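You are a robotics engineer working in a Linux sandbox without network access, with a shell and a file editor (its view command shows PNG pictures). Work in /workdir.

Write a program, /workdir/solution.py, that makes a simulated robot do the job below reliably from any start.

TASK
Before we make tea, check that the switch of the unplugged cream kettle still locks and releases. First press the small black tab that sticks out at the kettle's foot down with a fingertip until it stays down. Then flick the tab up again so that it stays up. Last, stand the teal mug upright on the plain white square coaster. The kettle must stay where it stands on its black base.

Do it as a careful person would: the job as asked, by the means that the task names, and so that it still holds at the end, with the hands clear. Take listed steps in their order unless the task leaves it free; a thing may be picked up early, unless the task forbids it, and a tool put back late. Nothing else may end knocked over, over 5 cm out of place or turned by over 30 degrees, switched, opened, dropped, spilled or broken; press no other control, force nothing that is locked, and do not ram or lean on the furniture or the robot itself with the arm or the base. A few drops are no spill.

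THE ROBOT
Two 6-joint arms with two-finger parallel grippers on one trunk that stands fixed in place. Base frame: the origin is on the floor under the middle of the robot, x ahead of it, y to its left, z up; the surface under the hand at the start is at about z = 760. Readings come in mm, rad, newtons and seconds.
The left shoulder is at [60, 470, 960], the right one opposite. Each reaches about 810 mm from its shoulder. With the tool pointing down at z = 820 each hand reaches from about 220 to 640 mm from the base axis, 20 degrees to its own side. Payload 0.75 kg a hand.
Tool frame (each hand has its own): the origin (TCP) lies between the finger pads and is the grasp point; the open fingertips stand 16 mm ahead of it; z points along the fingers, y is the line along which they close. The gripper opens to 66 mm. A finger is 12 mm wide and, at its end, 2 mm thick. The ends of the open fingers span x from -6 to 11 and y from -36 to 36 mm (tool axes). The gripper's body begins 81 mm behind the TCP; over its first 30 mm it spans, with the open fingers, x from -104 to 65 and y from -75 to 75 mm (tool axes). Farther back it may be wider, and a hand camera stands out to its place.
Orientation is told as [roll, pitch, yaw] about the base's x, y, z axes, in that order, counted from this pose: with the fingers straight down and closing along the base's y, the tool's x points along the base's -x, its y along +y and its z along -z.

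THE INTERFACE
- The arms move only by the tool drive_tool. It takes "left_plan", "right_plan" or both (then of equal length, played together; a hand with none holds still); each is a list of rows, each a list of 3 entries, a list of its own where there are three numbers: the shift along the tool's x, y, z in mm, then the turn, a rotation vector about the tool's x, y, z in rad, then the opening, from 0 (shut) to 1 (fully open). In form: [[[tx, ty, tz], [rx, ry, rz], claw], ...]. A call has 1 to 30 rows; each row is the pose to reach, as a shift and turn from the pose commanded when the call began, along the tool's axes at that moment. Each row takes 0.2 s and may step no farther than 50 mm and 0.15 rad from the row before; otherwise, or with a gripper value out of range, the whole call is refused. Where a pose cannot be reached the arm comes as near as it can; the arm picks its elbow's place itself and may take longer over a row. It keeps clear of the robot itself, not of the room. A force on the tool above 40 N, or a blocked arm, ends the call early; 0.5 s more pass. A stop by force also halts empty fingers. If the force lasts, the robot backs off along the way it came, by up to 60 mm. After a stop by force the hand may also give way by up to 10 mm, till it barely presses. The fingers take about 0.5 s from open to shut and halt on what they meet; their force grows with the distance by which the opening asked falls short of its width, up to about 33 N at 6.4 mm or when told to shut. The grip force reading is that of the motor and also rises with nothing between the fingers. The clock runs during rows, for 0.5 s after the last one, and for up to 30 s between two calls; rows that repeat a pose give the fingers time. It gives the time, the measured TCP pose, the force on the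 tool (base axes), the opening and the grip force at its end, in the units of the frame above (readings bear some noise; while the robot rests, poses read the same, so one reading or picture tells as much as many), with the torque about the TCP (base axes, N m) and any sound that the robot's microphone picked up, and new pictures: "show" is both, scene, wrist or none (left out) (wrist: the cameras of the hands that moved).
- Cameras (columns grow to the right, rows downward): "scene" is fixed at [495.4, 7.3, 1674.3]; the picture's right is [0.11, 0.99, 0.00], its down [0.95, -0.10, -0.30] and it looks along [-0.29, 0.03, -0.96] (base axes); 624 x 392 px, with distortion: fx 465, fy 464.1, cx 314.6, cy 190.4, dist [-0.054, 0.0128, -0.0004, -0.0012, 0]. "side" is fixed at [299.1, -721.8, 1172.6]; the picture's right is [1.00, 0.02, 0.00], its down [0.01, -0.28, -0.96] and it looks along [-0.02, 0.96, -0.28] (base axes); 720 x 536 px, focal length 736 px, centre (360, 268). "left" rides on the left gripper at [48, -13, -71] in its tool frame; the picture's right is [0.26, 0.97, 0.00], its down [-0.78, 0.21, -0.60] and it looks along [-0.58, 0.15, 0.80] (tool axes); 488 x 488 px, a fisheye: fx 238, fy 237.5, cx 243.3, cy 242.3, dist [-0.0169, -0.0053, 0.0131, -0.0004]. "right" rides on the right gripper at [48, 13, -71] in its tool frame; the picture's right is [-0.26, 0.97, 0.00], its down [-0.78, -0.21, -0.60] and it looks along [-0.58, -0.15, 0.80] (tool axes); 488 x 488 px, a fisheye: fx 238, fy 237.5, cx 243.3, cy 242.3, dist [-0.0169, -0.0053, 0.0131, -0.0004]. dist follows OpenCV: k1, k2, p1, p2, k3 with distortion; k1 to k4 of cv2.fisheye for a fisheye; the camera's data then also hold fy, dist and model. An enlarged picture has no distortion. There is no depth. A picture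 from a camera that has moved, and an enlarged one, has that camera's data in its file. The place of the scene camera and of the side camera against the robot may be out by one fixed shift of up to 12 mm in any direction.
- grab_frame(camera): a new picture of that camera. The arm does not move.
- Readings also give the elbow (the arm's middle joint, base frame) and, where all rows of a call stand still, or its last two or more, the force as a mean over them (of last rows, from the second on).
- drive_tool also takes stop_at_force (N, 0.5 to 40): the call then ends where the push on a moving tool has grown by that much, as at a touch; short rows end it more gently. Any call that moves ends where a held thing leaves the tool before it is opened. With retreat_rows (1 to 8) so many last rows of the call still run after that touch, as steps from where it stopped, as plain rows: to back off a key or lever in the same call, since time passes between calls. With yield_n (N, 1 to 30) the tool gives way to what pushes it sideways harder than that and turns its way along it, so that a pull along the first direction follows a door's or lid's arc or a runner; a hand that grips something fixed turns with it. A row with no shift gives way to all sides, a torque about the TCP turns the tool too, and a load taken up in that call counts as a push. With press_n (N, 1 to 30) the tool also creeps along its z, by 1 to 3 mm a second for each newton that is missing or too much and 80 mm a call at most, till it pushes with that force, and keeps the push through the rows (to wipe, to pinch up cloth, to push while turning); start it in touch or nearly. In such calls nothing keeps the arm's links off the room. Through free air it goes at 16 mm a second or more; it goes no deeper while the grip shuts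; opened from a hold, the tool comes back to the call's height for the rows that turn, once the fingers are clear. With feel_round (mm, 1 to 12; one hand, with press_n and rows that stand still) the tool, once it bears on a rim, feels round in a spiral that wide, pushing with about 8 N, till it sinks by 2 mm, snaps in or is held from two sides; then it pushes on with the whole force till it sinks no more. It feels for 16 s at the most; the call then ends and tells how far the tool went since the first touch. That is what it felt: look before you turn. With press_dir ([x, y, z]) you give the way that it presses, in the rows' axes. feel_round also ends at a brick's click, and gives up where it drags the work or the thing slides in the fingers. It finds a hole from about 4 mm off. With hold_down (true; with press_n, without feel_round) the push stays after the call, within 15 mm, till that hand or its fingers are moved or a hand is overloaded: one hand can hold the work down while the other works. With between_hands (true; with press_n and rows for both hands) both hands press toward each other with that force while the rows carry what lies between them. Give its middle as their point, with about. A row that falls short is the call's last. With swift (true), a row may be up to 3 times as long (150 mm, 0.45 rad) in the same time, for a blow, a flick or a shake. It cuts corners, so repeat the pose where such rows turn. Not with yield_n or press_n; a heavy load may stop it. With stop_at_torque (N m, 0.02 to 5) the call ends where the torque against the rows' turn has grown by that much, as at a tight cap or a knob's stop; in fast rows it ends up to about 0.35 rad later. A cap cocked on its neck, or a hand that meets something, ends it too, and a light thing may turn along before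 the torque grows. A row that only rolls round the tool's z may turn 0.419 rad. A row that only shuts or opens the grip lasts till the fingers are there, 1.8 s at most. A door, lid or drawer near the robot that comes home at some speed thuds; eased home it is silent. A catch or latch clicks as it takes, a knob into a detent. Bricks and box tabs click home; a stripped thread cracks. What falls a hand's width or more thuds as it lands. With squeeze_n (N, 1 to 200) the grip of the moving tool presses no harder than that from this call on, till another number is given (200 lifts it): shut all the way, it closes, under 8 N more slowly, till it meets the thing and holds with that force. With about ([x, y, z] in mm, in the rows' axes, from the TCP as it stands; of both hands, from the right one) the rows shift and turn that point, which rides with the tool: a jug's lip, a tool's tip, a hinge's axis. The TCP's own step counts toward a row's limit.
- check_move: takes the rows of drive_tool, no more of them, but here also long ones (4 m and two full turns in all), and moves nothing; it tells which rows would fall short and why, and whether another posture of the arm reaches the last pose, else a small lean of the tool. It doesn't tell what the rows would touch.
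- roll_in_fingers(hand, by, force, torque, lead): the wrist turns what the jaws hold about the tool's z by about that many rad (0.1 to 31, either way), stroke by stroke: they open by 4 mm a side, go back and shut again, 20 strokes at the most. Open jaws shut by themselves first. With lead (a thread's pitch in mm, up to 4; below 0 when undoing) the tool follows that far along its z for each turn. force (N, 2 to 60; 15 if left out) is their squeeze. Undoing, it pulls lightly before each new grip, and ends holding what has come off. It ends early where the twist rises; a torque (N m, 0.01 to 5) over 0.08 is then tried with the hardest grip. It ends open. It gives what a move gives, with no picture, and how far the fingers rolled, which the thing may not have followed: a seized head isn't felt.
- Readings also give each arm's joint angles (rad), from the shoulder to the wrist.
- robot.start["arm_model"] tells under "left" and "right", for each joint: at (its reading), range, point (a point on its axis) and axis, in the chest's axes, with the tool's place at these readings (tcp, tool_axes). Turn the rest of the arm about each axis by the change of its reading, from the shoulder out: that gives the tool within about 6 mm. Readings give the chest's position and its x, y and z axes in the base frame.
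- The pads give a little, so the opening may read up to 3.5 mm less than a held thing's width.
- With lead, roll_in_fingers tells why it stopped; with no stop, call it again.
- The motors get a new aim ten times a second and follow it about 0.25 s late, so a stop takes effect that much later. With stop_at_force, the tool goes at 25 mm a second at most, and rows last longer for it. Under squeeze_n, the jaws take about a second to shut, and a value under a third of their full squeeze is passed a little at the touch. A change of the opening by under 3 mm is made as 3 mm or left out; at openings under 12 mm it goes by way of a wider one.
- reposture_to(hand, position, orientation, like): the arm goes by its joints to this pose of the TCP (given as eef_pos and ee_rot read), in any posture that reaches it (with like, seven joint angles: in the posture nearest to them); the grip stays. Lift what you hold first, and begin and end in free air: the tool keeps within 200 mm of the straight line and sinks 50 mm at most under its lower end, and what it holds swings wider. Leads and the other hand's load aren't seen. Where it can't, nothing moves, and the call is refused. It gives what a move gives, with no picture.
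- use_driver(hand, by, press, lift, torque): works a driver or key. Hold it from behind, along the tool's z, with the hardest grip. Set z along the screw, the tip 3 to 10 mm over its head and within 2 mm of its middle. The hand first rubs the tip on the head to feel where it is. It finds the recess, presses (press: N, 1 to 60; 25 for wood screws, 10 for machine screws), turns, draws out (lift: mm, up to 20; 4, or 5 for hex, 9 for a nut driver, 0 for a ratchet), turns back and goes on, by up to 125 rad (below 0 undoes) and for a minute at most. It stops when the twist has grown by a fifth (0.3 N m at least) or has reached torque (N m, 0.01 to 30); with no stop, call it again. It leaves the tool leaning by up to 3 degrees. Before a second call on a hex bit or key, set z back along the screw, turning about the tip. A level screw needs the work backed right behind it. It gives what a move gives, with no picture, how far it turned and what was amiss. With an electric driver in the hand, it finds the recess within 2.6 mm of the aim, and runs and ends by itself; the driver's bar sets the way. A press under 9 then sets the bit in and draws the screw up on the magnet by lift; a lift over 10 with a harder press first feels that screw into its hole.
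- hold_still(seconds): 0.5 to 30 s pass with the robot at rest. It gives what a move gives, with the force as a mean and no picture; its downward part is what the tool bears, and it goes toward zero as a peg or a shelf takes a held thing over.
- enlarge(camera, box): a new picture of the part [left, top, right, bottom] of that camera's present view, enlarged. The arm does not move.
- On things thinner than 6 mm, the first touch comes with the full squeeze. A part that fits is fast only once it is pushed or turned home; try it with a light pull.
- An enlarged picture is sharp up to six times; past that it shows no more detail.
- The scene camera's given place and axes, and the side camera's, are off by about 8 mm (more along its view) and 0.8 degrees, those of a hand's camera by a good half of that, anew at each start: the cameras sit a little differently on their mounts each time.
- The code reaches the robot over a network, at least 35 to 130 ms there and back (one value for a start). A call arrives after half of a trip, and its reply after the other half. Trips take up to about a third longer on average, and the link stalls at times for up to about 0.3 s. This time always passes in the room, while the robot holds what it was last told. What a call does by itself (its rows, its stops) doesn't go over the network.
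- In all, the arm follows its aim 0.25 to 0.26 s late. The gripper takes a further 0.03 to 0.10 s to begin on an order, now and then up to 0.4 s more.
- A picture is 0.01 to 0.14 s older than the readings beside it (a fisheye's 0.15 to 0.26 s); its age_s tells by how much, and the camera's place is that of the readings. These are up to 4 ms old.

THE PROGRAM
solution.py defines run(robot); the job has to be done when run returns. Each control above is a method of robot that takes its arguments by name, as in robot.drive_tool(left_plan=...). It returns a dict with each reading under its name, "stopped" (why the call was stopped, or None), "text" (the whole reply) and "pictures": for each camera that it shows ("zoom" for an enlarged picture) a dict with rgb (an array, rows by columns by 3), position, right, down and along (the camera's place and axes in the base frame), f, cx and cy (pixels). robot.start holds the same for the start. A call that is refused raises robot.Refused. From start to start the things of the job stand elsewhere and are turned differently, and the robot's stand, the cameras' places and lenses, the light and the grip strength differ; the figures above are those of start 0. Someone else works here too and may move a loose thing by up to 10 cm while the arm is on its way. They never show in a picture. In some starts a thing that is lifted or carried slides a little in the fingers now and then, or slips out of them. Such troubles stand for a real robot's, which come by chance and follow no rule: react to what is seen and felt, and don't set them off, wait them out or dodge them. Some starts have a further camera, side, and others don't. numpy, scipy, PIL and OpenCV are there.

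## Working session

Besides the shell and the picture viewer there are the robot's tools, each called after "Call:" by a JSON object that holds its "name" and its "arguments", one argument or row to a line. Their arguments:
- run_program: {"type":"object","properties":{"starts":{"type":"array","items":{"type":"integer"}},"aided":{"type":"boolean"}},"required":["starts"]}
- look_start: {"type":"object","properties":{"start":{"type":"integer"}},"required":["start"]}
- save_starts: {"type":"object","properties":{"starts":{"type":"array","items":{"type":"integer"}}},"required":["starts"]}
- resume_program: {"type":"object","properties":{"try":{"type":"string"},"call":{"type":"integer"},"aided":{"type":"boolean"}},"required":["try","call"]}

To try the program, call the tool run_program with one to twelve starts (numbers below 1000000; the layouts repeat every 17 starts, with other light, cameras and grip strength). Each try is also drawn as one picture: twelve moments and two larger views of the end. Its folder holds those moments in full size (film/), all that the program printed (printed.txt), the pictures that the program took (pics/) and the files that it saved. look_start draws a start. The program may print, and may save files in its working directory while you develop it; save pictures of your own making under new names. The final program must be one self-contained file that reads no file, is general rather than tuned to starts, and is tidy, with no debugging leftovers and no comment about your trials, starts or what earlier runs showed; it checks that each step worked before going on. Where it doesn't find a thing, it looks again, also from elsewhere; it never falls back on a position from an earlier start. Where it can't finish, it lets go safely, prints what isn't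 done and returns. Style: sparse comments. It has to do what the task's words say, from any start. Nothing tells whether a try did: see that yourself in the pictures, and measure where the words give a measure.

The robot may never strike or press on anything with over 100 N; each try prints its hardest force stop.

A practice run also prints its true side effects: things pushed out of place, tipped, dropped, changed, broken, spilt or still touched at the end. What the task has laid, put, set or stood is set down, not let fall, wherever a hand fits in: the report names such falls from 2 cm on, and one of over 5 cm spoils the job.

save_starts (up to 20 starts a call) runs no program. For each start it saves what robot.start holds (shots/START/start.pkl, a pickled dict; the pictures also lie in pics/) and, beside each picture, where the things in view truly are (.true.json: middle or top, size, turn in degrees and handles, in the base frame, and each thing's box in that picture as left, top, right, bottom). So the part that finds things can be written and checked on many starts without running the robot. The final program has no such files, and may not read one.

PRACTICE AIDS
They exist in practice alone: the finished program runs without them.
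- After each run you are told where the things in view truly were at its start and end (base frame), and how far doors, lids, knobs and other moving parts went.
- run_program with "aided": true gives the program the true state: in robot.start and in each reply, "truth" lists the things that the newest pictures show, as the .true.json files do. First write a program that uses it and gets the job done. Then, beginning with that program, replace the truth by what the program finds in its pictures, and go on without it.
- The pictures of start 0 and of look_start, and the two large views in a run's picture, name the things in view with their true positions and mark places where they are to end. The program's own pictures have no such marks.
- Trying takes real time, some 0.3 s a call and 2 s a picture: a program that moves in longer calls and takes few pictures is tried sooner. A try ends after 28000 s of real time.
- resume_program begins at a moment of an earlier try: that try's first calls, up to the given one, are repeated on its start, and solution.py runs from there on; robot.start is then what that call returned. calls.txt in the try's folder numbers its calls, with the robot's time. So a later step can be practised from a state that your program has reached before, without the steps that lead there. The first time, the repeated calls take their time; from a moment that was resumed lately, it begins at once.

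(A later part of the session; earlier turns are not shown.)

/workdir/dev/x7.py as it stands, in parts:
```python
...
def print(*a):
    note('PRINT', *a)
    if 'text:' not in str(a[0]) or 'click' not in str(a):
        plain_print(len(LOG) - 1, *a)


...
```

```bash
cd /workdir && sed -n 850,1292p solution.py
```

```text
    def flick(self, depth):
        """Slides the fingertip under the tab's corner and lifts until the tab springs up."""
        under, beside, clear = self.under(depth), self.under(-13), self.under(-16) * [1, 1, 0]
        self.reach(clear + 16 * Z, 6)
        self.reach(beside + 14 * Z, 4)
        self.reach(beside, 2.5)
        self.reach(under, 3.5)
        for _ in range(14):
            if self.clicked or self.is_up or self.tip[2] > -11.5:
                break
            self.move(under * [1, 1, 0] + (self.tip[2] + 2.8) * Z)
        self.reach(clear + (self.tip[2] - 2) * Z, 6)
        self.reach(clear + 25 * Z, 8)
        self.reach(ABOVE_TAB, 8)
        return self.is_up

    def withdraw(self):
        tip = self.tip
        if tip[2] < 10:
            tip = tip - 25 * self.ahead
            self.arm.go(self.tcp(tip), speed=50)
            self.arm.go(self.tcp(tip * [1, 1, 0] + 25 * Z), speed=50)
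        if tip[2] < 40:
            self.arm.go(self.tcp(ABOVE_TAB), R=self.R, speed=80)


# ---------------------------------------------------------------- moving the mug

GRIP_RADIUS, GRIP_DEPTH, HOVER, LIFT, LEG = 36.8, 20.0, 130.0, 19.0, 42.0


class Hold:
    """A grip on the mug's wall from above, with the hand's headings for taking it and setting it down."""

    def __init__(self, tilt, side, take=0.0, give=0.0):
        self.tilt, self.side, self.take, self.give = tilt, side, take, give

    def pose(self, foot, toward, up=0.0):
        R = tool_frame(toward, self.tilt)
        return foot + (MUG_HEIGHT - GRIP_DEPTH + up) * Z - self.side * GRIP_RADIUS * R[:, 1] - 2.5 * R[:, 0], R


def plan_hold(arm, kettle, mug, goal):
    """The most room (1 is ample) to the joints' limits, the handle and the kettle, and the grip that leaves it."""
    def room(points, gap):
        return min(kettle.clearance(points), kettle.tab_clearance(points)) / gap

    def stances(hold, foot, height):
        d = foot - arm.shoulder
        for swing in rad(np.arange(-75, 76, 15)):
            toward = np.arctan2(d[1], d[0]) + swing
            poses = [hold.pose(foot, toward, up) for up in (0, height)]
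            joints = [arm.placed(*pose).q for pose in poses]
            hand = np.vstack([p + HAND_POINTS @ R.T for p, R in poses])
            yield min(slack(joints) / 0.2, room(hand, 25), 1.0) - 0.1 * abs(swing), toward

    choices = []
    for tilt, side in itertools.product(rad([5, 15, 25, 35]), (-1, 1)):
        hold = Hold(tilt, side)
        takes = [(min(score, (0.9 + side * tool_frame(toward, tilt)[:, 1] @ mug.axes[:, 0]) / 0.4), toward)
                 for score, toward in stances(hold, mug.foot, HOVER)]
        gives = stances(hold, goal, 90)
        for (first, take), (last, give) in itertools.product(sorted(takes)[-5:], sorted(gives)[-7:]):
            way = [mug.moved(turn(share * (give - take) * Z), share * (goal - mug.foot), mug.foot)
                   for share in (0.33, 0.67, 1)]
            least = min(first, last, *(room(np.vstack([each.hull(), each.handle()]), 30) for each in way))
            score = least + 0.2 * (first + last) - 1.5 * tilt ** 2 - 0.05 * abs(give - take) + 0.15 * side * arm.side
            choices.append((score, least, Hold(tilt, side, take, give)))
    return max(choices, key=lambda choice: (choice[1] > 0, choice[0]))[1:]


def bare_spots(view, kettle, mug, coaster):
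    """Places on the bare table that are clear of the kettle and the coaster, the nearest first."""
    uv = view.project(PLAN + TABLE * Z)
    colours = sample(view.rgb, uv)
    tint = colours / (colours.sum(-1, keepdims=True) + 20)
    bare = view.sees(uv) & (np.linalg.norm(tint - np.median(tint[flat(PLAN - mug.foot) < 160], 0), axis=-1) < 0.06)
    cost = flat(PLAN - mug.foot) + 1500 * (1 - around(bare, 0, 80))
    cost[(flat(PLAN - coaster.middle) < 135) | (PLAN[..., 0] < min(kettle.centre[0], mug.foot[0]) - 10)] = np.inf
    cost[flat(PLAN - kettle.centre) < 250] = np.inf
    places, cost = PLAN[::6, ::6].reshape(-1, 3) + TABLE * Z, cost[::6, ::6].ravel()
    return [places[i] for i in np.argsort(cost) if cost[i] < 600]


class Porter:
    """Takes the mug by its rim and carries it low over the table, steered by the hand's camera."""

    def __init__(self, arm, kettle, mug, coaster, spot=None):
        self.arm, self.kettle, self.mug, self.coaster, self.spot = arm, kettle, mug, coaster, spot
        self.hold = self.in_hand = self.origin = self.fit = None
        self.sighted = False

    @property
    def goal(self):
        return self.coaster.middle if self.spot is None else self.spot

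    @property
    def depth(self):
        """How far below the rim the fingers hold the mug."""
        return MUG_HEIGHT + self.in_hand.foot @ self.in_hand.axes[:, 2]

    def adopt(self, about):
        """Takes over the camera's lean and height from the last fit, which turned it about this point."""
        spin, shift, p = self.fit.x[:3], self.fit.x[3:6], self.arm.p
        self.arm.correct(spin, about + turn(spin) @ (p - about) + shift - p)

    def see_mug(self):
        """Looks at the standing mug; gives how far it is from where it was expected, and the picture without it."""
        view, mug = self.arm.look(), self.mug
        about = mug.foot + MUG_HEIGHT * Z

        def model(x, full):
            moved = view.moved(x[:3], x[3:6], about)
            return moved, Mug(mug.foot + [x[6], x[7], 0]).outline(moved.p)

        self.fit = best_fit(model, [np.r_[np.zeros(5), start] for start in (ORIGIN, *6 * np.eye(3), *-6 * np.eye(3))],
                            [0.03, 0.03, 0, 0, 0, 5, 10, 10])
        if self.fit.support() > 0.5:
            self.adopt(about)
            foot, view = mug.foot + [*self.fit.x[6:], 0], self.fit.view
        else:
            quality, found, self.fit = find_mug(view, (mug.foot, 140))
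            if quality < 0.45:
                raise Trouble("the hand's camera does not make out the mug")
            foot = found.foot
        self.mug = Mug(foot, mug.axes)
        self.mug.find_handle(self.fit.view)
        return flat(foot - mug.foot), self.mug.mask(view)

    def match_held(self, view):
        """Fits the held mug to the picture; tells whether it hangs as it did before."""
        arm = self.arm
        mug = self.in_hand.moved(arm.R, arm.p, ORIGIN)

        def changed(x):
            return mug.moved(turn(mug.axes @ x[:3]), arm.R @ x[3:], arm.p)

        def model(x, full):
            return view, changed(x).outline(view.p)

        self.fit = same = best_fit(model, [np.zeros(6)], [0.01, 0.01, 0, 0.7, 0.7, 0.7], (4, 3, 2, 2))
        if same.support() < 0.8:
            tilts = (0, 0), (0.1, 0), (-0.1, 0), (0, 0.1), (0, -0.1)
            slips = [[*tilt, 0, 0, 0, slide] for slide in (0, 5, 10, 15, 20) for tilt in tilts]
            slipped = best_fit(model, slips, [0.07, 0.07, 0, 4, 2, 10])
            # The wall is faint against the coaster, so a small gain counts only if the rim shares in it.
            needed = 0.08 if slipped.support(*RIM) > same.support(*RIM) + 0.1 else 0.3
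            if slipped.support() > same.support() + needed:
                self.fit = slipped
        self.mug = changed(self.fit.x)
        return self.fit is same and same.support() > 0.3

    def see_held(self):
        """Finds how the mug hangs in the hand, after a slip with a renewed grip; gives the picture without it."""
        arm, view = self.arm, self.arm.look()
        if not self.match_held(view):
            arm.grip(0)
            view = arm.look()
            self.match_held(view)
        if self.fit.support() < 0.3 or arm.width < HELD_WIDTH:
            raise Trouble("the mug does not hang in the fingers")
        self.in_hand = self.mug.moved(arm.R.T, -arm.p, arm.p)
        return self.mug.mask(view)

    def see_coaster(self, view):
        """Follows the coaster; tells whether the picture fixes its place."""
        coaster = self.coaster

        def changed(x):
            return Coaster(coaster.middle + [x[6], x[7], 0], coaster.yaw + x[8])

        def model(x, full):
            return view.moved(x[:3], x[3:6], coaster.middle), changed(x).outline()

        starts = [[0] * 6 + [*start, 0] for start in itertools.product((0, -10, 10), repeat=2)]
        self.fit = fit = best_fit(model, starts, [0.015, 0.015, 0, 0, 0, 3, 12, 12, 0.08])
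        hits = np.array([fit.hit[fit.name == f"side{quarter}"].sum() for quarter in range(4)])
        if fit.support() > 0.6 and min(hits[::2].sum(), hits[1::2].sum()) > 4:
            self.adopt(coaster.middle)
            self.coaster, self.sighted = changed(fit.x), True
            if self.in_hand:
                self.mug = self.in_hand.moved(self.arm.R, self.arm.p, ORIGIN)
            return True
        quality, found, _ = find_coaster(view, (coaster.middle, 140))
        if quality > 0.62:
            self.coaster = found
        return False

    def sight_coaster(self, hold):
        """Goes to look at the coaster, and from farther back if the mug hides it."""
        for up, back in ((90, 0), (90, 0), (110, 60), (110, 60)):
            p, R = hold.pose(self.coaster.middle, hold.give, up)
            self.arm.go(p - back * heading(hold.give), R=R)
            near = flat(self.mug.foot - self.coaster.middle) < 80
            if self.see_coaster(self.see_mug()[1] if near else self.mug.mask(self.arm.look())):
                return
        raise Trouble("the hand's camera does not make out the coaster")

    def take(self):
        arm = self.arm
        for _ in range(7):
            goal, handle = self.goal, self.mug.axes[:, 0]
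            room, hold = plan_hold(arm, self.kettle, self.mug, goal)
            if room < 0:
                raise Trouble("there is no room to take the mug to its place")
            p, R = hold.pose(self.mug.foot, hold.take, HOVER)
            arm.go(p, R=R)
            moved, view = self.see_mug()
            self.see_coaster(view)
            if self.spot is None and not self.sighted:
                self.sight_coaster(hold)
                continue
            if max(moved, flat(self.goal - goal)) > 35 or handle @ self.mug.axes[:, 0] < 0.95:
                continue
            for up in (85, 50, 22, 0):
                p, R = hold.pose(self.mug.foot, hold.take, up)
                arm.go(p, R=R, speed=80)
                if self.see_mug()[0] > 15:
                    arm.rise(arm.p[2] + HOVER - up)
                    break
            else:
                arm.settle(hold.pose(self.mug.foot, hold.take)[0], R, within=2.5)
                arm.grip(0)
                self.hold, self.in_hand, self.origin = hold, self.mug.moved(arm.R.T, -arm.p, arm.p), self.mug.foot
                return
        raise Trouble("the mug does not keep still")

    def bring(self, foot, toward, speed=70.0):
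        """Brings the mug's foot to this place, upright, with the hand at this heading."""
        arm, mug = self.arm, self.mug
        swing = wrap(toward - np.arctan2(-arm.R[0, 1], arm.R[1, 1]))
        S = turn(swing * Z) @ turn(np.cross(mug.axes[:, 2], Z))
        arm.go(foot + S @ (arm.p - mug.foot), R=S @ arm.R, speed=speed)
        self.mug = self.in_hand.moved(arm.R, arm.p, ORIGIN)

    def step_toward(self, goal):
        """One short leg; a mug that hangs low is only raised."""
        hold, foot = self.hold, self.mug.foot * [1, 1, 0]
        way = goal * [1, 1, 0] - foot
        if self.mug.foot[2] > TABLE + 12 + 36 * self.mug.lean:
            foot = foot + way * min(1, LEG / (flat(way) + 1e-6))
        gone, left = flat(foot - self.origin), flat(foot - self.goal)
        self.bring(foot + (TABLE + LIFT) * Z, hold.take + (hold.give - hold.take) * gone / max(gone + left, 30))

    def carry(self):
        """Carries the mug over its goal, or until it has slid too far in the fingers."""
        tries = 0
        self.step_toward(self.mug.foot)
        for _ in range(20):
            view = self.see_held()
            if self.spot is None:
                self.see_coaster(view)
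            if (self.depth < 6 or self.mug.lean > 0.35) and flat(self.mug.foot - self.coaster.middle) > 110:
                return
            distance = flat(self.goal - self.mug.foot)
            tries += distance < 8
            if distance < 1.5 + tries:
                return
            self.step_toward(self.goal)

    def set_down(self):
        """Lowers the mug until the hand sinks no further."""
        arm, place = self.arm, self.arm.p * [1, 1, 0]
        level = COASTER_TOP if flat(self.mug.foot - self.coaster.middle) < 95 else TABLE
        arm.go(arm.p - max(self.mug.foot[2] - level - 2, 0) * Z, speed=40)
        for _ in range(7):
            before = arm.p[2]
            arm.go(place + (before - 4) * Z, speed=30)
            if before - arm.p[2] < 1.8:
                break
        self.mug = self.in_hand.moved(arm.R, arm.p, ORIGIN)

    def let_go(self):
        """Sets down what the fingers hold and leaves upward; empty fingers open only above the rim."""
        arm = self.arm
        try:
            if arm.holds():
                self.set_down()
        finally:
            if arm.holds():
                arm.grip(FULL_OPENING)
        arm.rise(arm.p[2] + 75, speed=80)
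        if not arm.opening:
            arm.grip(FULL_OPENING)
        foot, handle = self.mug.foot, self.mug.axes[:, 0]
        level = COASTER_TOP if flat(foot - self.coaster.middle) < 60 else TABLE
        self.mug, self.in_hand = Mug(foot * [1, 1, 0] + level * Z, turn(np.arctan2(handle[1], handle[0]) * Z)), None

    def deliver(self):
        for _ in range(6):
            self.take()
            try:
                self.carry()
            except Trouble as trouble:
                print(trouble)
            finally:
                self.let_go()
            seen = self.see_coaster(self.see_mug()[1])
            if self.spot is None and not seen and flat(self.mug.foot - self.goal) < 40:
                self.sight_coaster(self.hold)
            if flat(self.mug.foot - self.goal) < (9 if self.spot is None else 20):
                return
        raise Trouble("the mug did not get to its place")


# ---------------------------------------------------------------- the job

PRESS, FLICK, PLACE = "press the tab down", "flick the tab up", "stand the mug on the coaster"
PARK, LOOKOUT = np.array([330.0, 450, 1100]), np.array([280.0, 240, 1100])


class Job:
    def __init__(self, robot):
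        self.robot = robot
        self.arms = Arm(robot, "left"), Arm(robot, "right")
        self.kettle = self.mug = self.coaster = self.view = None
        self.ready, self.visits, self.to_do = False, 0, [PRESS, FLICK, PLACE]

    @staticmethod
    def park(arm, toward=0.0):
        arm.rise(TABLE + 175)
        arm.spin, arm.shift = np.eye(3), np.zeros(3)
        arm.go(*overhead(arm.p, PARK * [1, arm.side, 1]), R=tool_frame(toward, 0), speed=200)

    def clear_hands(self):
        for arm in self.arms:
            if np.linalg.norm(arm.p - PARK * [1, arm.side, 1]) > 40:
                self.park(arm)
            if not arm.opening:
                arm.grip(FULL_OPENING)

    def prepare(self):
        """Clears the fixed cameras' view and finds where the hands' cameras sit."""
        for arm in self.arms:
            views = [View(self.robot.start["pictures"][arm.hand])]
            arm.rise(max(PARK[2] - 5, arm.p[2] + 20))
            views.append(arm.look())
            for toward in (0, -0.6, 0.6, -1.2):
                self.park(arm, toward * arm.side)
                views.append(arm.look())
                if arm.calibrate(views) > 0.8:
                    break
        self.ready = True

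    def fixed_view(self, camera):
        return View(self.robot.grab_frame(camera=camera)["pictures"][camera])

    def views(self):
        for camera in ("scene", "side", "scene"):
            if camera in self.robot.start["pictures"]:
                yield self.fixed_view(camera)
        for arm in self.arms[::-1]:
            for place, toward in ((PARK, -1.1), (LOOKOUT, -0.8), (LOOKOUT, 0)):
                arm.go(place * [1, arm.side, 1], R=tool_frame(toward * arm.side, 0))
                yield arm.look()
            self.park(arm)

    def survey(self):
        """Finds the things with the fixed cameras, failing that with the hands' cameras."""
        finders = {"kettle": (find_kettle, 0.55), "mug": (find_mug, 0.5), "coaster": (find_coaster, 0.62)}
        missing = ["mug", "coaster"] if self.kettle else list(finders)
        self.clear_hands()
        for view in self.views():
            for name in list(missing):
                quality, thing, _ = finders[name][0](view)
                if quality > finders[name][1]:
                    setattr(self, name, thing)
                    missing.remove(name)
                    self.view = view
            if not missing:
                break
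        self.clear_hands()
        under_mug = missing == ["coaster"] and self.coaster and flat(self.coaster.middle - self.mug.foot) < 110
        if missing and not under_mug:
            raise Trouble("not to be seen: " + ", ".join(missing))

    @property
    def carrier(self):
        return self.arms[int(self.mug.foot[1] < self.kettle.centre[1])]

    def move_mug(self, spot=None):
        porter = Porter(self.carrier, self.kettle, self.mug, self.coaster, spot)
        try:
            porter.deliver()
        finally:
            self.coaster = porter.coaster

    def set_mug_aside(self, room_needed):
        spots = bare_spots(self.view, self.kettle, self.mug, self.coaster)
        spots = [spot for spot in spots if Mug(spot).clearance(room_needed) > 50]
        for needed, spot in itertools.product((0.4, 0.05), spots[:30]):
            if plan_hold(self.carrier, self.kettle, self.mug, spot)[0] > needed:
                return self.move_mug(spot)
        raise Trouble("the mug is in the way of the tab and cannot be set aside")

    def work_switch(self):
        self.survey()
        arm, R = switch_stance(self.arms, self.kettle)
        switch = Switch(arm, self.kettle, R)
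        if self.mug.clearance(switch.room_needed()) < 18:
            return self.set_mug_aside(switch.room_needed())
        poses = viewpoints(arm, self.kettle, R)
        p, facing = poses[self.visits % len(poses)]
        self.kettle, self.visits = None, self.visits + 1
        arm.go(*overhead(arm.p, p), R=facing, speed=200)
        try:
            quality, mug, _ = find_mug(self.fixed_view("scene"))
            if quality > 0.5 and mug.clearance(switch.room_needed()) < 10:
                raise Trouble("the mug is in the way of the tab")
            switch.see(first=True)
            self.kettle = switch.kettle
            switch.move(ABOVE_TAB, speed=120)
            if PRESS in self.to_do:
                if not any(switch.press() for _ in range(3)):
                    raise Trouble("the tab does not stay down")
                self.to_do.remove(PRESS)
            if not any(switch.flick(depth) for depth in (10, 13, 15)):
                raise Trouble("the tab does not stay up")
            self.to_do.remove(FLICK)
        finally:
            switch.withdraw()
            arm.go(p + arm.shift, R=arm.spin @ facing)

    def place_mug(self):
        self.survey()
        self.move_mug()
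        self.to_do.remove(PLACE)

    def attempt(self, step):
        try:
            step()
        except (Trouble, self.robot.Refused) as trouble:
            print(trouble)


def run(robot):
    job = Job(robot)
    for _ in range(10):
        if job.to_do:
            job.attempt(job.prepare if not job.ready else job.work_switch if FLICK in job.to_do else job.place_mug)
    for _ in range(2):
        job.attempt(job.clear_hands)
    print("not done: " + "; ".join(job.to_do) if job.to_do else "done")
```

Call:
{"name": "run_program", "arguments": {
  "starts": [400,401,402,403,404,405,406,407,408,409,410,411]
}}

```text
start 400: the program ran to its end; ended at 186 s after 107 calls; force stops 0; side effects: none; picture: runs/021_start400/film.png
truly, at the start (base frame, mm): kettle switch middle [397.0, 119.0, 798.0], turned to 0.0 degrees (shut 0.0, open 14.0); mug middle [448.0, -189.0, 807.0], turned -143.0 degrees; blank coaster middle [404.0, 12.0, 762.0], turned 98.0 degrees; kettle lid middle [353.0, 220.0, 975.0], turned to -0.0 degrees (shut 0.0, open 82.0); kettle middle [381.0, 217.0, 874.0], turned -5.0 degrees; kettle base middle [350.0, 220.0, 771.0], turned -5.0 degrees; kettle cord middle [344.0, 373.0, 769.0]; kettle plug middle [390.0, 420.0, 774.0], turned -90.0 degrees; gift tag middle [530.0, -20.0, 761.0], turned -88.0 degrees; gift tag middle [530.0, 50.0, 761.0], turned -86.0 degrees
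truly, at the end (base frame, mm): kettle switch middle [397.0, 119.0, 798.0], turned to 0.0 degrees (shut 0.0, open 14.0); mug middle [397.0, 0.0, 811.0], turned -125.0 degrees; blank coaster middle [405.0, 13.0, 762.0], turned 98.0 degrees; kettle lid middle [354.0, 220.0, 975.0], turned to -0.0 degrees (shut 0.0, open 82.0); kettle plug middle [390.0, 420.0, 774.0], turned -90.0 degrees; kettle cord middle [344.0, 373.0, 769.0]; kettle middle [381.0, 217.0, 874.0], turned -5.0 degrees; seal press lever middle [637.0, 480.0, 912.0], turned to -0.0 degrees (shut 0.0, open 38.0); tape dispenser middle [520.0, -430.0, 796.0], turned -90.0 degrees; kettle base middle [350.0, 220.0, 771.0], turned -5.0 degrees; foil press power switch middle [605.0, -463.0, 796.0], slid to 0.0 (shut 0.0, open 12.0); hole punch lever middle [637.0, 630.0, 883.0], turned to -0.0 degrees (shut 0.0, open 32.0)
truly, parts that move: kettle switch turns from 0 (shut) to 14 (open) degrees: 0 at the start, 0 to 14 on the way, 0 at the end; kettle lid turns from 0 (shut) to 82 (open) degrees: -0 at the start, -0 to -0 on the way, -0 at the end; seal press lever turns from 0 (shut) to 38 (open) degrees: -0 at the start, -0 to -0 on the way, -0 at the end; hole punch lever turns from 0 (shut) to 32 (open) degrees: -0 at the start, -0 to -0 on the way, -0 at the end; seal press ram slides from 0 (shut) to 16 (open) mm: -0 at the start, -0 to -0 on the way, -0 at the end; foil press power switch slides from 0 (shut) to 12 (open) mm: 0 at the start, 0 to 0 on the way, 0 at the end; embosser plate slides from 0 (shut) to 185 (open) mm: 0 at the start, 0 to 0 on the way, 0 at the end; embosser roller turns from 0 (shut) to 360 (open) degrees: 0 at the start, 0 to 0 on the way, 0 at the end
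done

start 401: the program ran to its end; ended at 128 s after 94 calls; force stops 0; side effects: none; picture: runs/021_start401/film.png
truly, at the start (base frame, mm): kettle switch middle [397.0, 119.0, 798.0], turned to 0.0 degrees (shut 0.0, open 14.0); mug middle [360.0, -147.0, 807.0], turned -166.0 degrees; blank coaster middle [288.0, -38.0, 762.0], turned -169.0 degrees; kettle lid middle [353.0, 220.0, 975.0], turned to -0.0 degrees (shut 0.0, open 82.0); kettle middle [381.0, 217.0, 874.0], turned -5.0 degrees; kettle base middle [350.0, 220.0, 771.0], turned -5.0 degrees; gift tag middle [530.0, -20.0, 761.0], turned -88.0 degrees; kettle cord middle [344.0, 373.0, 769.0]; gift tag middle [530.0, 50.0, 761.0], turned -86.0 degrees; kettle plug middle [390.0, 420.0, 774.0], turned -90.0 degrees; embosser plate middle [655.0, -220.0, 796.0], slid to 0.0 (shut 0.0, open 185.0); gift tag middle [645.0, 50.0, 761.0], turned -85.0 degrees; tape dispenser middle [520.0, -430.0, 796.0], turned -90.0 degrees
truly, at the end (base frame, mm): kettle switch middle [397.0, 119.0, 798.0], turned to 0.0 degrees (shut 0.0, open 14.0); mug middle [272.0, -41.0, 811.0], turned -164.0 degrees; blank coaster middle [288.0, -38.0, 762.0], turned -169.0 degrees; kettle lid middle [354.0, 220.0, 975.0], turned to -0.0 degrees (shut 0.0, open 82.0); kettle plug middle [390.0, 420.0, 774.0], turned -90.0 degrees; kettle cord middle [344.0, 373.0, 769.0]; kettle middle [381.0, 217.0, 874.0], turned -5.0 degrees; seal press lever middle [637.0, 480.0, 912.0], turned to -0.0 degrees (shut 0.0, open 38.0); tape dispenser middle [520.0, -430.0, 796.0], turned -90.0 degrees; kettle base middle [350.0, 220.0, 771.0], turned -5.0 degrees; foil press power switch middle [605.0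, -463.0, 796.0], slid to 0.0 (shut 0.0, open 12.0); hole punch lever middle [637.0, 630.0, 883.0], turned to -0.0 degrees (shut 0.0, open 32.0)
truly, parts that move: kettle switch turns from 0 (shut) to 14 (open) degrees: 0 at the start, 0 to 14 on the way, 0 at the end; kettle lid turns from 0 (shut) to 82 (open) degrees: -0 at the start, -0 to -0 on the way, -0 at the end; embosser plate slides from 0 (shut) to 185 (open) mm: 0 at the start, 0 to 0 on the way, 0 at the end; seal press lever turns from 0 (shut) to 38 (open) degrees: -0 at the start, -0 to -0 on the way, -0 at the end; hole punch lever turns from 0 (shut) to 32 (open) degrees: -0 at the start, -0 to -0 on the way, -0 at the end; foil press power switch slides from 0 (shut) to 12 (open) mm: 0 at the start, 0 to 0 on the way, 0 at the end; card table left drawer slides from 0 (shut) to 360 (open) mm: 0 at the start, 0 to 0 on the way, 0 at the end; embosser roller turns from 0 (shut) to 360 (open) degrees: 0 at the start, 0 to 0 on the way, 0 at the end
done

start 402: the program ran to its end; ended at 147 s after 104 calls; force stops 0; side effects: none; picture: runs/021_start402/film.png
truly, at the start (base frame, mm): kettle switch middle [447.0, 119.0, 798.0], turned to 0.0 degrees (shut 0.0, open 14.0); mug middle [403.0, -165.0, 807.0], turned -91.0 degrees; blank coaster middle [409.0, -23.0, 762.0], turned -85.0 degrees; kettle lid middle [404.0, 220.0, 975.0], turned to -0.0 degrees (shut 0.0, open 82.0); kettle middle [431.0, 217.0, 874.0], turned -5.0 degrees; kettle base middle [400.0, 220.0, 771.0], turned -5.0 degrees; kettle cord middle [395.0, 373.0, 769.0]; gift tag middle [580.0, 50.0, 761.0], turned -86.0 degrees; gift tag middle [580.0, -20.0, 761.0], turned -88.0 degrees
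truly, at the end (base frame, mm): kettle switch middle [447.0, 119.0, 798.0], turned to 0.0 degrees (shut 0.0, open 14.0); mug middle [411.0, -39.0, 811.0], turned -87.0 degrees; blank coaster middle [409.0, -23.0, 762.0], turned -85.0 degrees; kettle lid middle [404.0, 220.0, 975.0], turned to -0.0 degrees (shut 0.0, open 82.0); kettle plug middle [440.0, 420.0, 774.0], turned -90.0 degrees; kettle middle [431.0, 217.0, 874.0], turned -5.0 degrees; tape dispenser middle [570.0, -430.0, 796.0], turned -90.0 degrees; seal press lever middle [687.0, 480.0, 912.0], turned to -0.0 degrees (shut 0.0, open 38.0); kettle base middle [400.0, 220.0, 771.0], turned -5.0 degrees; foil press power switch middle [655.0, -463.0, 796.0], slid to 0.0 (shut 0.0, open 12.0)
truly, parts that move: kettle switch turns from 0 (shut) to 14 (open) degrees: 0 at the start, 0 to 14 on the way, 0 at the end; kettle lid turns from 0 (shut) to 82 (open) degrees: -0 at the start, -0 to -0 on the way, -0 at the end; seal press lever turns from 0 (shut) to 38 (open) degrees: -0 at the start, -0 to -0 on the way, -0 at the end; foil press power switch slides from 0 (shut) to 12 (open) mm: 0 at the start, 0 to 0 on the way, 0 at the end; embosser plate slides from 0 (shut) to 185 (open) mm: 0 at the start, 0 to 0 on the way, 0 at the end; embosser roller turns from 0 (shut) to 360 (open) degrees: 0 at the start, 0 to 0 on the way, 0 at the end
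done

start 403: the program ran to its end; ended at 129 s after 90 calls; force stops 0; side effects: none; picture: runs/021_start403/film.png
truly, at the start (base frame, mm): kettle switch middle [447.0, 119.0, 798.0], turned to 0.0 degrees (shut 0.0, open 14.0); mug middle [366.0, -178.0, 807.0], turned -113.0 degrees; blank coaster middle [392.0, -11.0, 762.0], turned -164.0 degrees; kettle lid middle [404.0, 220.0, 975.0], turned to -0.0 degrees (shut 0.0, open 82.0); kettle middle [431.0, 217.0, 874.0], turned -5.0 degrees; kettle base middle [400.0, 220.0, 771.0], turned -5.0 degrees; kettle cord middle [395.0, 373.0, 769.0]; gift tag middle [580.0, 50.0, 761.0], turned -86.0 degrees
truly, at the end (base frame, mm): kettle switch middle [447.0, 119.0, 798.0], turned to 0.0 degrees (shut 0.0, open 14.0); mug middle [390.0, -25.0, 811.0], turned -103.0 degrees; blank coaster middle [392.0, -11.0, 762.0], turned -164.0 degrees; kettle lid middle [404.0, 220.0, 975.0], turned to -0.0 degrees (shut 0.0, open 82.0); kettle plug middle [440.0, 420.0, 774.0], turned -90.0 degrees; kettle cord middle [395.0, 373.0, 769.0]; kettle middle [431.0, 217.0, 874.0], turned -5.0 degrees; tape dispenser middle [570.0, -430.0, 796.0], turned -90.0 degrees; seal press lever middle [687.0, 480.0, 912.0], turned to -0.0 degrees (shut 0.0, open 38.0); kettle base middle [400.0, 220.0, 771.0], turned -5.0 degrees
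truly, parts that move: kettle switch turns from 0 (shut) to 14 (open) degrees: 0 at the start, 0 to 14 on the way, 0 at the end; kettle lid turns from 0 (shut) to 82 (open) degrees: -0 at the start, -0 to -0 on the way, -0 at the end; seal press lever turns from 0 (shut) to 38 (open) degrees: -0 at the start, -0 to -0 on the way, -0 at the end; embosser plate slides from 0 (shut) to 185 (open) mm: 0 at the start, 0 to 0 on the way, 0 at the end
done

start 404: the program ran to its end; ended at 166 s after 131 calls; force stops 0; side effects: none; picture: runs/021_start404/film.png
truly, at the start (base frame, mm): kettle switch middle [447.0, 69.0, 798.0], turned to 0.0 degrees (shut 0.0, open 14.0); mug middle [457.0, -92.0, 807.0], turned -104.0 degrees; blank coaster middle [331.0, -184.0, 762.0], turned -51.0 degrees; kettle lid middle [404.0, 170.0, 975.0], turned to -0.0 degrees (shut 0.0, open 82.0); kettle middle [431.0, 167.0, 874.0], turned -5.0 degrees; kettle base middle [400.0, 170.0, 771.0], turned -5.0 degrees; kettle cord middle [395.0, 323.0, 769.0]; gift tag middle [580.0, 0.0, 761.0], turned -86.0 degrees; kettle plug middle [440.0, 370.0, 774.0], turned -90.0 degrees; gift tag middle [580.0, -70.0, 761.0], turned -88.0 degrees; gift tag middle [695.0, 0.0, 761.0], turned -85.0 degrees
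truly, at the end (base frame, mm): kettle switch middle [448.0, 69.0, 798.0], turned to 0.0 degrees (shut 0.0, open 14.0); mug middle [329.0, -203.0, 811.0], turned -105.0 degrees; blank coaster middle [331.0, -184.0, 762.0], turned -51.0 degrees; kettle lid middle [404.0, 170.0, 975.0], turned to -0.0 degrees (shut 0.0, open 82.0); kettle plug middle [440.0, 370.0, 774.0], turned -90.0 degrees; kettle cord middle [395.0, 323.0, 769.0]; kettle middle [432.0, 168.0, 874.0], turned -5.0 degrees; tape dispenser middle [570.0, -480.0, 796.0], turned -90.0 degrees; seal press lever middle [687.0, 430.0, 912.0], turned to -0.0 degrees (shut 0.0, open 38.0); hole punch lever middle [688.0, 580.0, 883.0], turned to -0.0 degrees (shut 0.0, open 32.0); kettle base middle [400.0, 170.0, 771.0], turned -5.0 degrees
truly, parts that move: kettle switch turns from 0 (shut) to 14 (open) degrees: 0 at the start, 0 to 14 on the way, 0 at the end; kettle lid turns from 0 (shut) to 82 (open) degrees: -0 at the start, -0 to -0 on the way, -0 at the end; seal press lever turns from 0 (shut) to 38 (open) degrees: -0 at the start, -0 to -0 on the way, -0 at the end; hole punch lever turns from 0 (shut) to 32 (open) degrees: -0 at the start, -0 to -0 on the way, -0 at the end; embosser plate slides from 0 (shut) to 185 (open) mm: 0 at the start, 0 to 0 on the way, 0 at the end; embosser roller turns from 0 (shut) to 360 (open) degrees: 0 at the start, 0 to 0 on the way, 0 at the end; foil press power switch slides from 0 (shut) to 12 (open) mm: 0 at the start, 0 to 0 on the way, 0 at the end
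done

start 405: the program ran to its end; ended at 141 s after 98 calls; force stops 0; side effects: none; picture: runs/021_start405/film.png
truly, at the start (base frame, mm): kettle switch middle [397.0, 69.0, 798.0], turned to 0.0 degrees (shut 0.0, open 14.0); mug middle [441.0, -170.0, 807.0], turned -50.0 degrees; blank coaster middle [270.0, -26.0, 762.0], turned 140.0 degrees; kettle lid middle [354.0, 170.0, 975.0], turned to -0.0 degrees (shut 0.0, open 82.0); kettle middle [381.0, 167.0, 874.0], turned -5.0 degrees; kettle base middle [350.0, 170.0, 771.0], turned -5.0 degrees; gift tag middle [530.0, -70.0, 761.0], turned -88.0 degrees; gift tag middle [530.0, 0.0, 761.0], turned -86.0 degrees; embosser plate middle [655.0, -270.0, 796.0], slid to 0.0 (shut 0.0, open 185.0); kettle cord middle [345.0, 323.0, 769.0]; tape dispenser middle [520.0, -480.0, 796.0], turned -90.0 degrees; kettle plug middle [390.0, 370.0, 774.0], turned -90.0 degrees; gift tag middle [645.0, 0.0, 761.0], turned -85.0 degrees; embosser roller middle [750.0, -270.0, 821.0], turned to 0.0 degrees (shut 0.0, open 360.0)
truly, at the end (base frame, mm): kettle switch middle [397.0, 69.0, 798.0], turned to 0.0 degrees (shut 0.0, open 14.0); mug middle [291.0, -30.0, 811.0], turned -21.0 degrees; blank coaster middle [270.0, -26.0, 762.0], turned 140.0 degrees; kettle lid middle [354.0, 170.0, 975.0], turned to -0.0 degrees (shut 0.0, open 82.0); kettle plug middle [390.0, 370.0, 774.0], turned -90.0 degrees; seal press lever middle [637.0, 430.0, 912.0], turned to -0.0 degrees (shut 0.0, open 38.0); tape dispenser middle [520.0, -480.0, 796.0], turned -90.0 degrees; kettle middle [381.0, 167.0, 874.0], turned -5.0 degrees; foil press power switch middle [605.0, -513.0, 796.0],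 slid to 0.0 (shut 0.0, open 12.0); kettle base middle [350.0, 170.0, 771.0], turned -5.0 degrees; seal press ram middle [665.0, 430.0, 797.0], slid to -0.0 (shut 0.0, open 16.0)
truly, parts that move: kettle switch turns from 0 (shut) to 14 (open) degrees: 0 at the start, 0 to 14 on the way, 0 at the end; kettle lid turns from 0 (shut) to 82 (open) degrees: -0 at the start, -0 to -0 on the way, -0 at the end; embosser plate slides from 0 (shut) to 185 (open) mm: 0 at the start, 0 to 0 on the way, 0 at the end; embosser roller turns from 0 (shut) to 360 (open) degrees: 0 at the start, 0 to 0 on the way, 0 at the end; seal press lever turns from 0 (shut) to 38 (open) degrees: -0 at the start, -0 to -0 on the way, -0 at the end; hole punch lever turns from 0 (shut) to 32 (open) degrees: -0 at the start, -0 to -0 on the way, -0 at the end; seal press ram slides from 0 (shut) to 16 (open) mm: -0 at the start, -0 to -0 on the way, -0 at the end; foil press power switch slides from 0 (shut) to 12 (open) mm: 0 at the start, 0 to 0 on the way, 0 at the end
done

start 406: the program ran to its end; ended at 156 s after 104 calls; force stops 0; side effects: none; picture: runs/021_start406/film.png
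truly, at the start (base frame, mm): kettle switch middle [397.0, 169.0, 798.0], turned to 0.0 degrees (shut 0.0, open 14.0); mug middle [477.0, -94.0, 807.0], turned 162.0 degrees; blank coaster middle [270.0, -14.0, 762.0], turned 151.0 degrees; kettle lid middle [354.0, 270.0, 975.0], turned to -0.0 degrees (shut 0.0, open 82.0); kettle middle [381.0, 267.0, 874.0], turned -5.0 degrees; gift tag middle [530.0, 30.0, 761.0], turned -88.0 degrees; gift tag middle [530.0, 100.0, 761.0], turned -86.0 degrees; kettle base middle [350.0, 270.0, 771.0], turned -5.0 degrees; embosser plate middle [655.0, -170.0, 796.0], slid to 0.0 (shut 0.0, open 185.0); kettle cord middle [345.0, 423.0, 769.0]; tape dispenser middle [520.0, -380.0, 796.0], turned -90.0 degrees; gift tag middle [645.0, 100.0, 761.0], turned -85.0 degrees
truly, at the end (base frame, mm): kettle switch middle [397.0, 169.0, 798.0], turned to 0.0 degrees (shut 0.0, open 14.0); mug middle [255.0, -12.0, 811.0], turned 179.0 degrees; blank coaster middle [271.0, -14.0, 762.0], turned 151.0 degrees; kettle lid middle [354.0, 270.0, 975.0], turned to -0.0 degrees (shut 0.0, open 82.0); kettle middle [381.0, 267.0, 874.0], turned -5.0 degrees; kettle plug middle [390.0, 470.0, 774.0], turned -90.0 degrees; seal press lever middle [637.0, 530.0, 912.0], turned to -0.0 degrees (shut 0.0, open 38.0); kettle base middle [350.0, 270.0, 771.0], turned -5.0 degrees; tape dispenser middle [520.0, -380.0, 796.0], turned -90.0 degrees; foil press power switch middle [605.0, -413.0, 796.0], slid to 0.0 (shut 0.0, open 12.0); hole punch lever middle [638.0, 680.0, 883.0], turned to -0.0 degrees (shut 0.0, open 32.0)
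truly, parts that move: kettle switch turns from 0 (shut) to 14 (open) degrees: 0 at the start, 0 to 14 on the way, 0 at the end; kettle lid turns from 0 (shut) to 82 (open) degrees: -0 at the start, -0 to -0 on the way, -0 at the end; embosser plate slides from 0 (shut) to 185 (open) mm: 0 at the start, 0 to 0 on the way, 0 at the end; seal press lever turns from 0 (shut) to 38 (open) degrees: -0 at the start, -0 to -0 on the way, -0 at the end; hole punch lever turns from 0 (shut) to 32 (open) degrees: -0 at the start, -0 to -0 on the way, -0 at the end; foil press power switch slides from 0 (shut) to 12 (open) mm: 0 at the start, 0 to 0 on the way, 0 at the end; embosser roller turns from 0 (shut) to 360 (open) degrees: 0 at the start, 0 to 0 on the way, 0 at the end; embosser crank turns from 0 (shut) to 800 (open) degrees: 0 at the start, 0 to 0 on the way, 0 at the end
done

start 407: the program ran to its end; ended at 144 s after 97 calls; force stops 0; side effects: none; picture: runs/021_start407/film.png
truly, at the start (base frame, mm): kettle switch middle [397.0, 169.0, 798.0], turned to 0.0 degrees (shut 0.0, open 14.0); mug middle [350.0, -110.0, 807.0], turned -145.0 degrees; blank coaster middle [359.0, 42.0, 762.0], turned 4.0 degrees; kettle lid middle [353.0, 270.0, 975.0], turned to -0.0 degrees (shut 0.0, open 82.0); kettle middle [381.0, 267.0, 874.0], turned -5.0 degrees; kettle base middle [350.0, 270.0, 771.0], turned -5.0 degrees; kettle cord middle [344.0, 423.0, 769.0]; kettle plug middle [390.0, 470.0, 774.0], turned -90.0 degrees; gift tag middle [530.0, 100.0, 761.0], turned -86.0 degrees; gift tag middle [530.0, 30.0, 761.0], turned -88.0 degrees; seal press lever middle [637.0, 530.0, 912.0], turned to -0.0 degrees (shut 0.0, open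 38.0); embosser plate middle [655.0, -170.0, 796.0], slid to 0.0 (shut 0.0, open 185.0); blank card middle [700.0, 330.0, 761.0], turned -89.0 degrees; gift tag middle [645.0, 100.0, 761.0], turned -85.0 degrees; blank card middle [700.0, 215.0, 761.0], turned -89.0 degrees; tape dispenser middle [520.0, -380.0, 796.0], turned -90.0 degrees
truly, at the end (base frame, mm): kettle switch middle [397.0, 169.0, 798.0], turned to 0.0 degrees (shut 0.0, open 14.0); mug middle [350.0, 35.0, 811.0], turned -139.0 degrees; blank coaster middle [359.0, 42.0, 762.0], turned 4.0 degrees; kettle lid middle [354.0, 270.0, 975.0], turned to -0.0 degrees (shut 0.0, open 82.0); kettle middle [381.0, 267.0, 874.0], turned -5.0 degrees; kettle cord middle [344.0, 423.0, 769.0]; kettle plug middle [390.0, 470.0, 774.0], turned -90.0 degrees; seal press lever middle [637.0, 530.0, 912.0], turned to -0.0 degrees (shut 0.0, open 38.0); kettle base middle [350.0, 270.0, 771.0], turned -5.0 degrees; tape dispenser middle [520.0, -380.0, 796.0], turned -90.0 degrees; hole punch lever middle [637.0, 680.0, 883.0], turned to -0.0 degrees (shut 0.0, open 32.0)
truly, parts that move: kettle switch turns from 0 (shut) to 14 (open) degrees: 0 at the start, 0 to 14 on the way, 0 at the end; kettle lid turns from 0 (shut) to 82 (open) degrees: -0 at the start, -0 to -0 on the way, -0 at the end; seal press lever turns from 0 (shut) to 38 (open) degrees: -0 at the start, -0 to -0 on the way, -0 at the end; embosser plate slides from 0 (shut) to 185 (open) mm: 0 at the start, 0 to 0 on the way, 0 at the end; hole punch lever turns from 0 (shut) to 32 (open) degrees: -0 at the start, -0 to -0 on the way, -0 at the end; embosser roller turns from 0 (shut) to 360 (open) degrees: 0 at the start, 0 to 0 on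 the way, 0 at the end
done

start 408: the program ran to its end; ended at 137 s after 94 calls; force stops 0; side effects: none; picture: runs/021_start408/film.png
truly, at the start (base frame, mm): kettle switch middle [397.0, 169.0, 798.0], turned to 0.0 degrees (shut 0.0, open 14.0); mug middle [418.0, -135.0, 807.0], turned -41.0 degrees; blank coaster middle [292.0, 1.0, 762.0], turned 0.0 degrees; kettle lid middle [354.0, 270.0, 975.0], turned to -0.0 degrees (shut 0.0, open 82.0); kettle middle [381.0, 267.0, 874.0], turned -5.0 degrees; kettle base middle [350.0, 270.0, 771.0], turned -5.0 degrees; gift tag middle [530.0, 100.0, 761.0], turned -86.0 degrees; gift tag middle [530.0, 30.0, 761.0], turned -88.0 degrees; kettle plug middle [390.0, 470.0, 774.0], turned -90.0 degrees
truly, at the end (base frame, mm): kettle switch middle [397.0, 169.0, 798.0], turned to 0.0 degrees (shut 0.0, open 14.0); mug middle [308.0, -3.0, 811.0], turned -24.0 degrees; blank coaster middle [292.0, 2.0, 762.0], turned -1.0 degrees; kettle lid middle [354.0, 270.0, 975.0], turned to -0.0 degrees (shut 0.0, open 82.0); kettle middle [381.0, 267.0, 874.0], turned -5.0 degrees; kettle plug middle [390.0, 470.0, 774.0], turned -90.0 degrees; kettle cord middle [345.0, 423.0, 769.0]; seal press lever middle [637.0, 530.0, 912.0], turned to -0.0 degrees (shut 0.0, open 38.0); kettle base middle [350.0, 270.0, 771.0], turned -5.0 degrees; tape dispenser middle [520.0, -380.0, 796.0], turned -90.0 degrees; hole punch lever middle [638.0, 680.0, 883.0], turned to -0.0 degrees (shut 0.0, open 32.0)
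truly, parts that move: kettle switch turns from 0 (shut) to 14 (open) degrees: 0 at the start, 0 to 14 on the way, 0 at the end; kettle lid turns from 0 (shut) to 82 (open) degrees: -0 at the start, -0 to -0 on the way, -0 at the end; seal press lever turns from 0 (shut) to 38 (open) degrees: -0 at the start, -0 to -0 on the way, -0 at the end; hole punch lever turns from 0 (shut) to 32 (open) degrees: -0 at the start, -0 to -0 on the way, -0 at the end; embosser plate slides from 0 (shut) to 185 (open) mm: 0 at the start, 0 to 0 on the way, 0 at the end; embosser roller turns from 0 (shut) to 360 (open) degrees: 0 at the start, 0 to 0 on the way, 0 at the end
done

start 409: the program ran to its end; ended at 183 s after 138 calls; force stops 0; side effects: none; picture: runs/021_start409/film.png
truly, at the start (base frame, mm): kettle switch middle [447.0, 119.0, 798.0], turned to 0.0 degrees (shut 0.0, open 14.0); mug middle [474.0, -110.0, 807.0], turned -73.0 degrees; blank coaster middle [305.0, -26.0, 762.0], turned -160.0 degrees; kettle lid middle [403.0, 220.0, 975.0], turned to -0.0 degrees (shut 0.0, open 82.0); kettle middle [431.0, 217.0, 874.0], turned -5.0 degrees; kettle base middle [400.0, 220.0, 771.0], turned -5.0 degrees; kettle cord middle [394.0, 373.0, 769.0]; gift tag middle [580.0, 50.0, 761.0], turned -86.0 degrees; gift tag middle [580.0, -20.0, 761.0], turned -88.0 degrees
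truly, at the end (base frame, mm): kettle switch middle [447.0, 119.0, 798.0], turned to 0.0 degrees (shut 0.0, open 14.0); mug middle [314.0, -41.0, 811.0], turned -63.0 degrees; blank coaster middle [305.0, -27.0, 762.0], turned -160.0 degrees; kettle lid middle [403.0, 220.0, 975.0], turned to -0.0 degrees (shut 0.0, open 82.0); kettle cord middle [394.0, 373.0, 769.0]; kettle middle [431.0, 217.0, 874.0], turned -5.0 degrees; tape dispenser middle [570.0, -430.0, 796.0], turned -90.0 degrees; seal press lever middle [687.0, 480.0, 912.0], turned to -0.0 degrees (shut 0.0, open 38.0); kettle base middle [400.0, 220.0, 771.0], turned -5.0 degrees; foil press power switch middle [655.0, -463.0, 796.0], slid to 0.0 (shut 0.0, open 12.0)
truly, parts that move: kettle switch turns from 0 (shut) to 14 (open) degrees: 0 at the start, 0 to 14 on the way, 0 at the end; kettle lid turns from 0 (shut) to 82 (open) degrees: -0 at the start, -0 to -0 on the way, -0 at the end; seal press lever turns from 0 (shut) to 38 (open) degrees: -0 at the start, -0 to -0 on the way, -0 at the end; foil press power switch slides from 0 (shut) to 12 (open) mm: 0 at the start, 0 to 0 on the way, 0 at the end; embosser plate slides from 0 (shut) to 185 (open) mm: 0 at the start, 0 to 0 on the way, 0 at the end; embosser roller turns from 0 (shut) to 360 (open) degrees: 0 at the start, 0 to 0 on the way, 0 at the end
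done

start 410: the program ran to its end; ended at 145 s after 98 calls; force stops 0; side effects: none; picture: runs/021_start410/film.png
truly, at the start (base frame, mm): kettle switch middle [447.0, 169.0, 798.0], turned to 0.0 degrees (shut 0.0, open 14.0); mug middle [504.0, -96.0, 807.0], turned -17.0 degrees; blank coaster middle [338.0, -41.0, 762.0], turned -10.0 degrees; kettle lid middle [403.0, 270.0, 975.0], turned to -0.0 degrees (shut 0.0, open 82.0); kettle middle [431.0, 267.0, 874.0], turned -5.0 degrees; kettle base middle [400.0, 270.0, 771.0], turned -5.0 degrees; kettle cord middle [394.0, 423.0, 769.0]; kettle plug middle [440.0, 470.0, 774.0], turned -90.0 degrees; gift tag middle [580.0, 100.0, 761.0], turned -86.0 degrees; gift tag middle [580.0, 30.0, 761.0], turned -88.0 degrees; seal press lever middle [687.0, 530.0, 912.0], turned to -0.0 degrees (shut 0.0, open 38.0); embosser plate middle [705.0, -170.0, 796.0], slid to 0.0 (shut 0.0, open 185.0); gift tag middle [695.0, 100.0, 761.0], turned -85.0 degrees; tape dispenser middle [570.0, -380.0, 796.0], turned -90.0 degrees
truly, at the end (base frame, mm): kettle switch middle [447.0, 169.0, 798.0], turned to 0.0 degrees (shut 0.0, open 14.0); mug middle [356.0, -44.0, 811.0], turned -20.0 degrees; blank coaster middle [338.0, -41.0, 762.0], turned -11.0 degrees; kettle lid middle [404.0, 270.0, 975.0], turned to -0.0 degrees (shut 0.0, open 82.0); kettle middle [431.0, 267.0, 874.0], turned -5.0 degrees; kettle cord middle [394.0, 423.0, 769.0]; kettle plug middle [440.0, 470.0, 774.0], turned -90.0 degrees; kettle base middle [400.0, 270.0, 771.0], turned -5.0 degrees; tape dispenser middle [570.0, -380.0, 796.0], turned -90.0 degrees; seal press lever middle [687.0, 530.0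, 912.0], turned to -0.0 degrees (shut 0.0, open 38.0); foil press power switch middle [655.0, -413.0, 796.0], slid to 0.0 (shut 0.0, open 12.0)
truly, parts that move: kettle switch turns from 0 (shut) to 14 (open) degrees: 0 at the start, 0 to 14 on the way, 0 at the end; kettle lid turns from 0 (shut) to 82 (open) degrees: -0 at the start, -0 to -0 on the way, -0 at the end; seal press lever turns from 0 (shut) to 38 (open) degrees: -0 at the start, -0 to -0 on the way, -0 at the end; embosser plate slides from 0 (shut) to 185 (open) mm: 0 at the start, 0 to 0 on the way, 0 at the end; foil press power switch slides from 0 (shut) to 12 (open) mm: 0 at the start, 0 to 0 on the way, 0 at the end; embosser roller turns from 0 (shut) to 360 (open) degrees: 0 at the start, 0 to 0 on the way, 0 at the end
done

start 411: the program ran to its end; ended at 132 s after 92 calls; force stops 0; side effects: none; picture: runs/021_start411/film.png
truly, at the start (base frame, mm): kettle switch middle [447.0, 169.0, 798.0], turned to 0.0 degrees (shut 0.0, open 14.0); mug middle [437.0, -126.0, 807.0], turned 177.0 degrees; blank coaster middle [421.0, 2.0, 762.0], turned -70.0 degrees; kettle lid middle [403.0, 270.0, 975.0], turned to -0.0 degrees (shut 0.0, open 82.0); kettle middle [431.0, 267.0, 874.0], turned -5.0 degrees; kettle base middle [400.0, 270.0, 771.0], turned -5.0 degrees; gift tag middle [580.0, 30.0, 761.0], turned -88.0 degrees; tape dispenser middle [570.0, -380.0, 796.0], turned -90.0 degrees; gift tag middle [580.0, 100.0, 761.0], turned -86.0 degrees; kettle cord middle [394.0, 423.0, 769.0]; embosser plate middle [705.0, -170.0, 796.0], slid to 0.0 (shut 0.0, open 185.0)
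truly, at the end (base frame, mm): kettle switch middle [447.0, 169.0, 798.0], turned to 0.0 degrees (shut 0.0, open 14.0); mug middle [408.0, 0.0, 811.0], turned -171.0 degrees; blank coaster middle [422.0, 3.0, 762.0], turned -70.0 degrees; kettle lid middle [404.0, 270.0, 975.0], turned to -0.0 degrees (shut 0.0, open 82.0); kettle middle [431.0, 267.0, 874.0], turned -5.0 degrees; kettle cord middle [394.0, 423.0, 769.0]; kettle plug middle [440.0, 470.0, 774.0], turned -90.0 degrees; kettle base middle [400.0, 270.0, 771.0], turned -5.0 degrees; tape dispenser middle [570.0, -380.0, 796.0], turned -90.0 degrees; seal press lever middle [687.0, 530.0, 912.0], turned to -0.0 degrees (shut 0.0, open 38.0); foil press power switch middle [655.0, -413.0, 796.0], slid to 0.0 (shut 0.0, open 12.0)
truly, parts that move: kettle switch turns from 0 (shut) to 14 (open) degrees: 0 at the start, 0 to 14 on the way, 0 at the end; kettle lid turns from 0 (shut) to 82 (open) degrees: -0 at the start, -0 to -0 on the way, -0 at the end; embosser plate slides from 0 (shut) to 185 (open) mm: 0 at the start, 0 to 0 on the way, 0 at the end; seal press lever turns from 0 (shut) to 38 (open) degrees: -0 at the start, -0 to -0 on the way, -0 at the end; foil press power switch slides from 0 (shut) to 12 (open) mm: 0 at the start, 0 to 0 on the way, 0 at the end; embosser roller turns from 0 (shut) to 360 (open) degrees: 0 at the start, 0 to 0 on the way, 0 at the end
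done
```

```bash
cd /workdir && python - <<'E'
import numpy as np
d={400:(397,0,-125,405,13),401:(272,-41,-164,288,-38),402:(411,-39,-87,409,-23),403:(390,-25,-103,392,-11),404:(329,-203,-105,331,-184),405:(291,-30,-21,270,-26),406:(255,-12,179,271,-14),407:(350,35,-139,359,42),408:(308,-3,-24,292,2),409:(314,-41,-63,305,-27),410:(356,-44,-20,338,-41),411:(408,0,-171,422,3)}
for k,(x,y,a,cx,cy) in d.items():
    a=np.radians(a); print(k, round(float(np.hypot(x-17*np.cos(a)-cx,y-17*np.sin(a)-cy)),1))
E
for s in 400 404 409; do echo == $s; cat runs/021_start$s/printed.txt; done; ls runs/021_start400 runs/021_start400/film; cp solution.py keep/v3_final.py
```

```text
400 2.0
401 1.7
402 1.5
403 3.1
404 3.5
405 5.5
406 2.0
407 5.6
408 2.0
409 1.7
410 3.5
411 2.8
== 400
done
== 404
done
== 409
done
runs/021_start400:
calls.txt
film
film.png
pics
printed.txt
solution.py

runs/021_start400/film:
00_0s.png
01_9s.png
02_35s.png
03_54s.png
04_75s.png
05_85s.png
06_105s.png
07_119s.png
08_137s.png
09_144s.png
10_171s.png
11_186s.png
```

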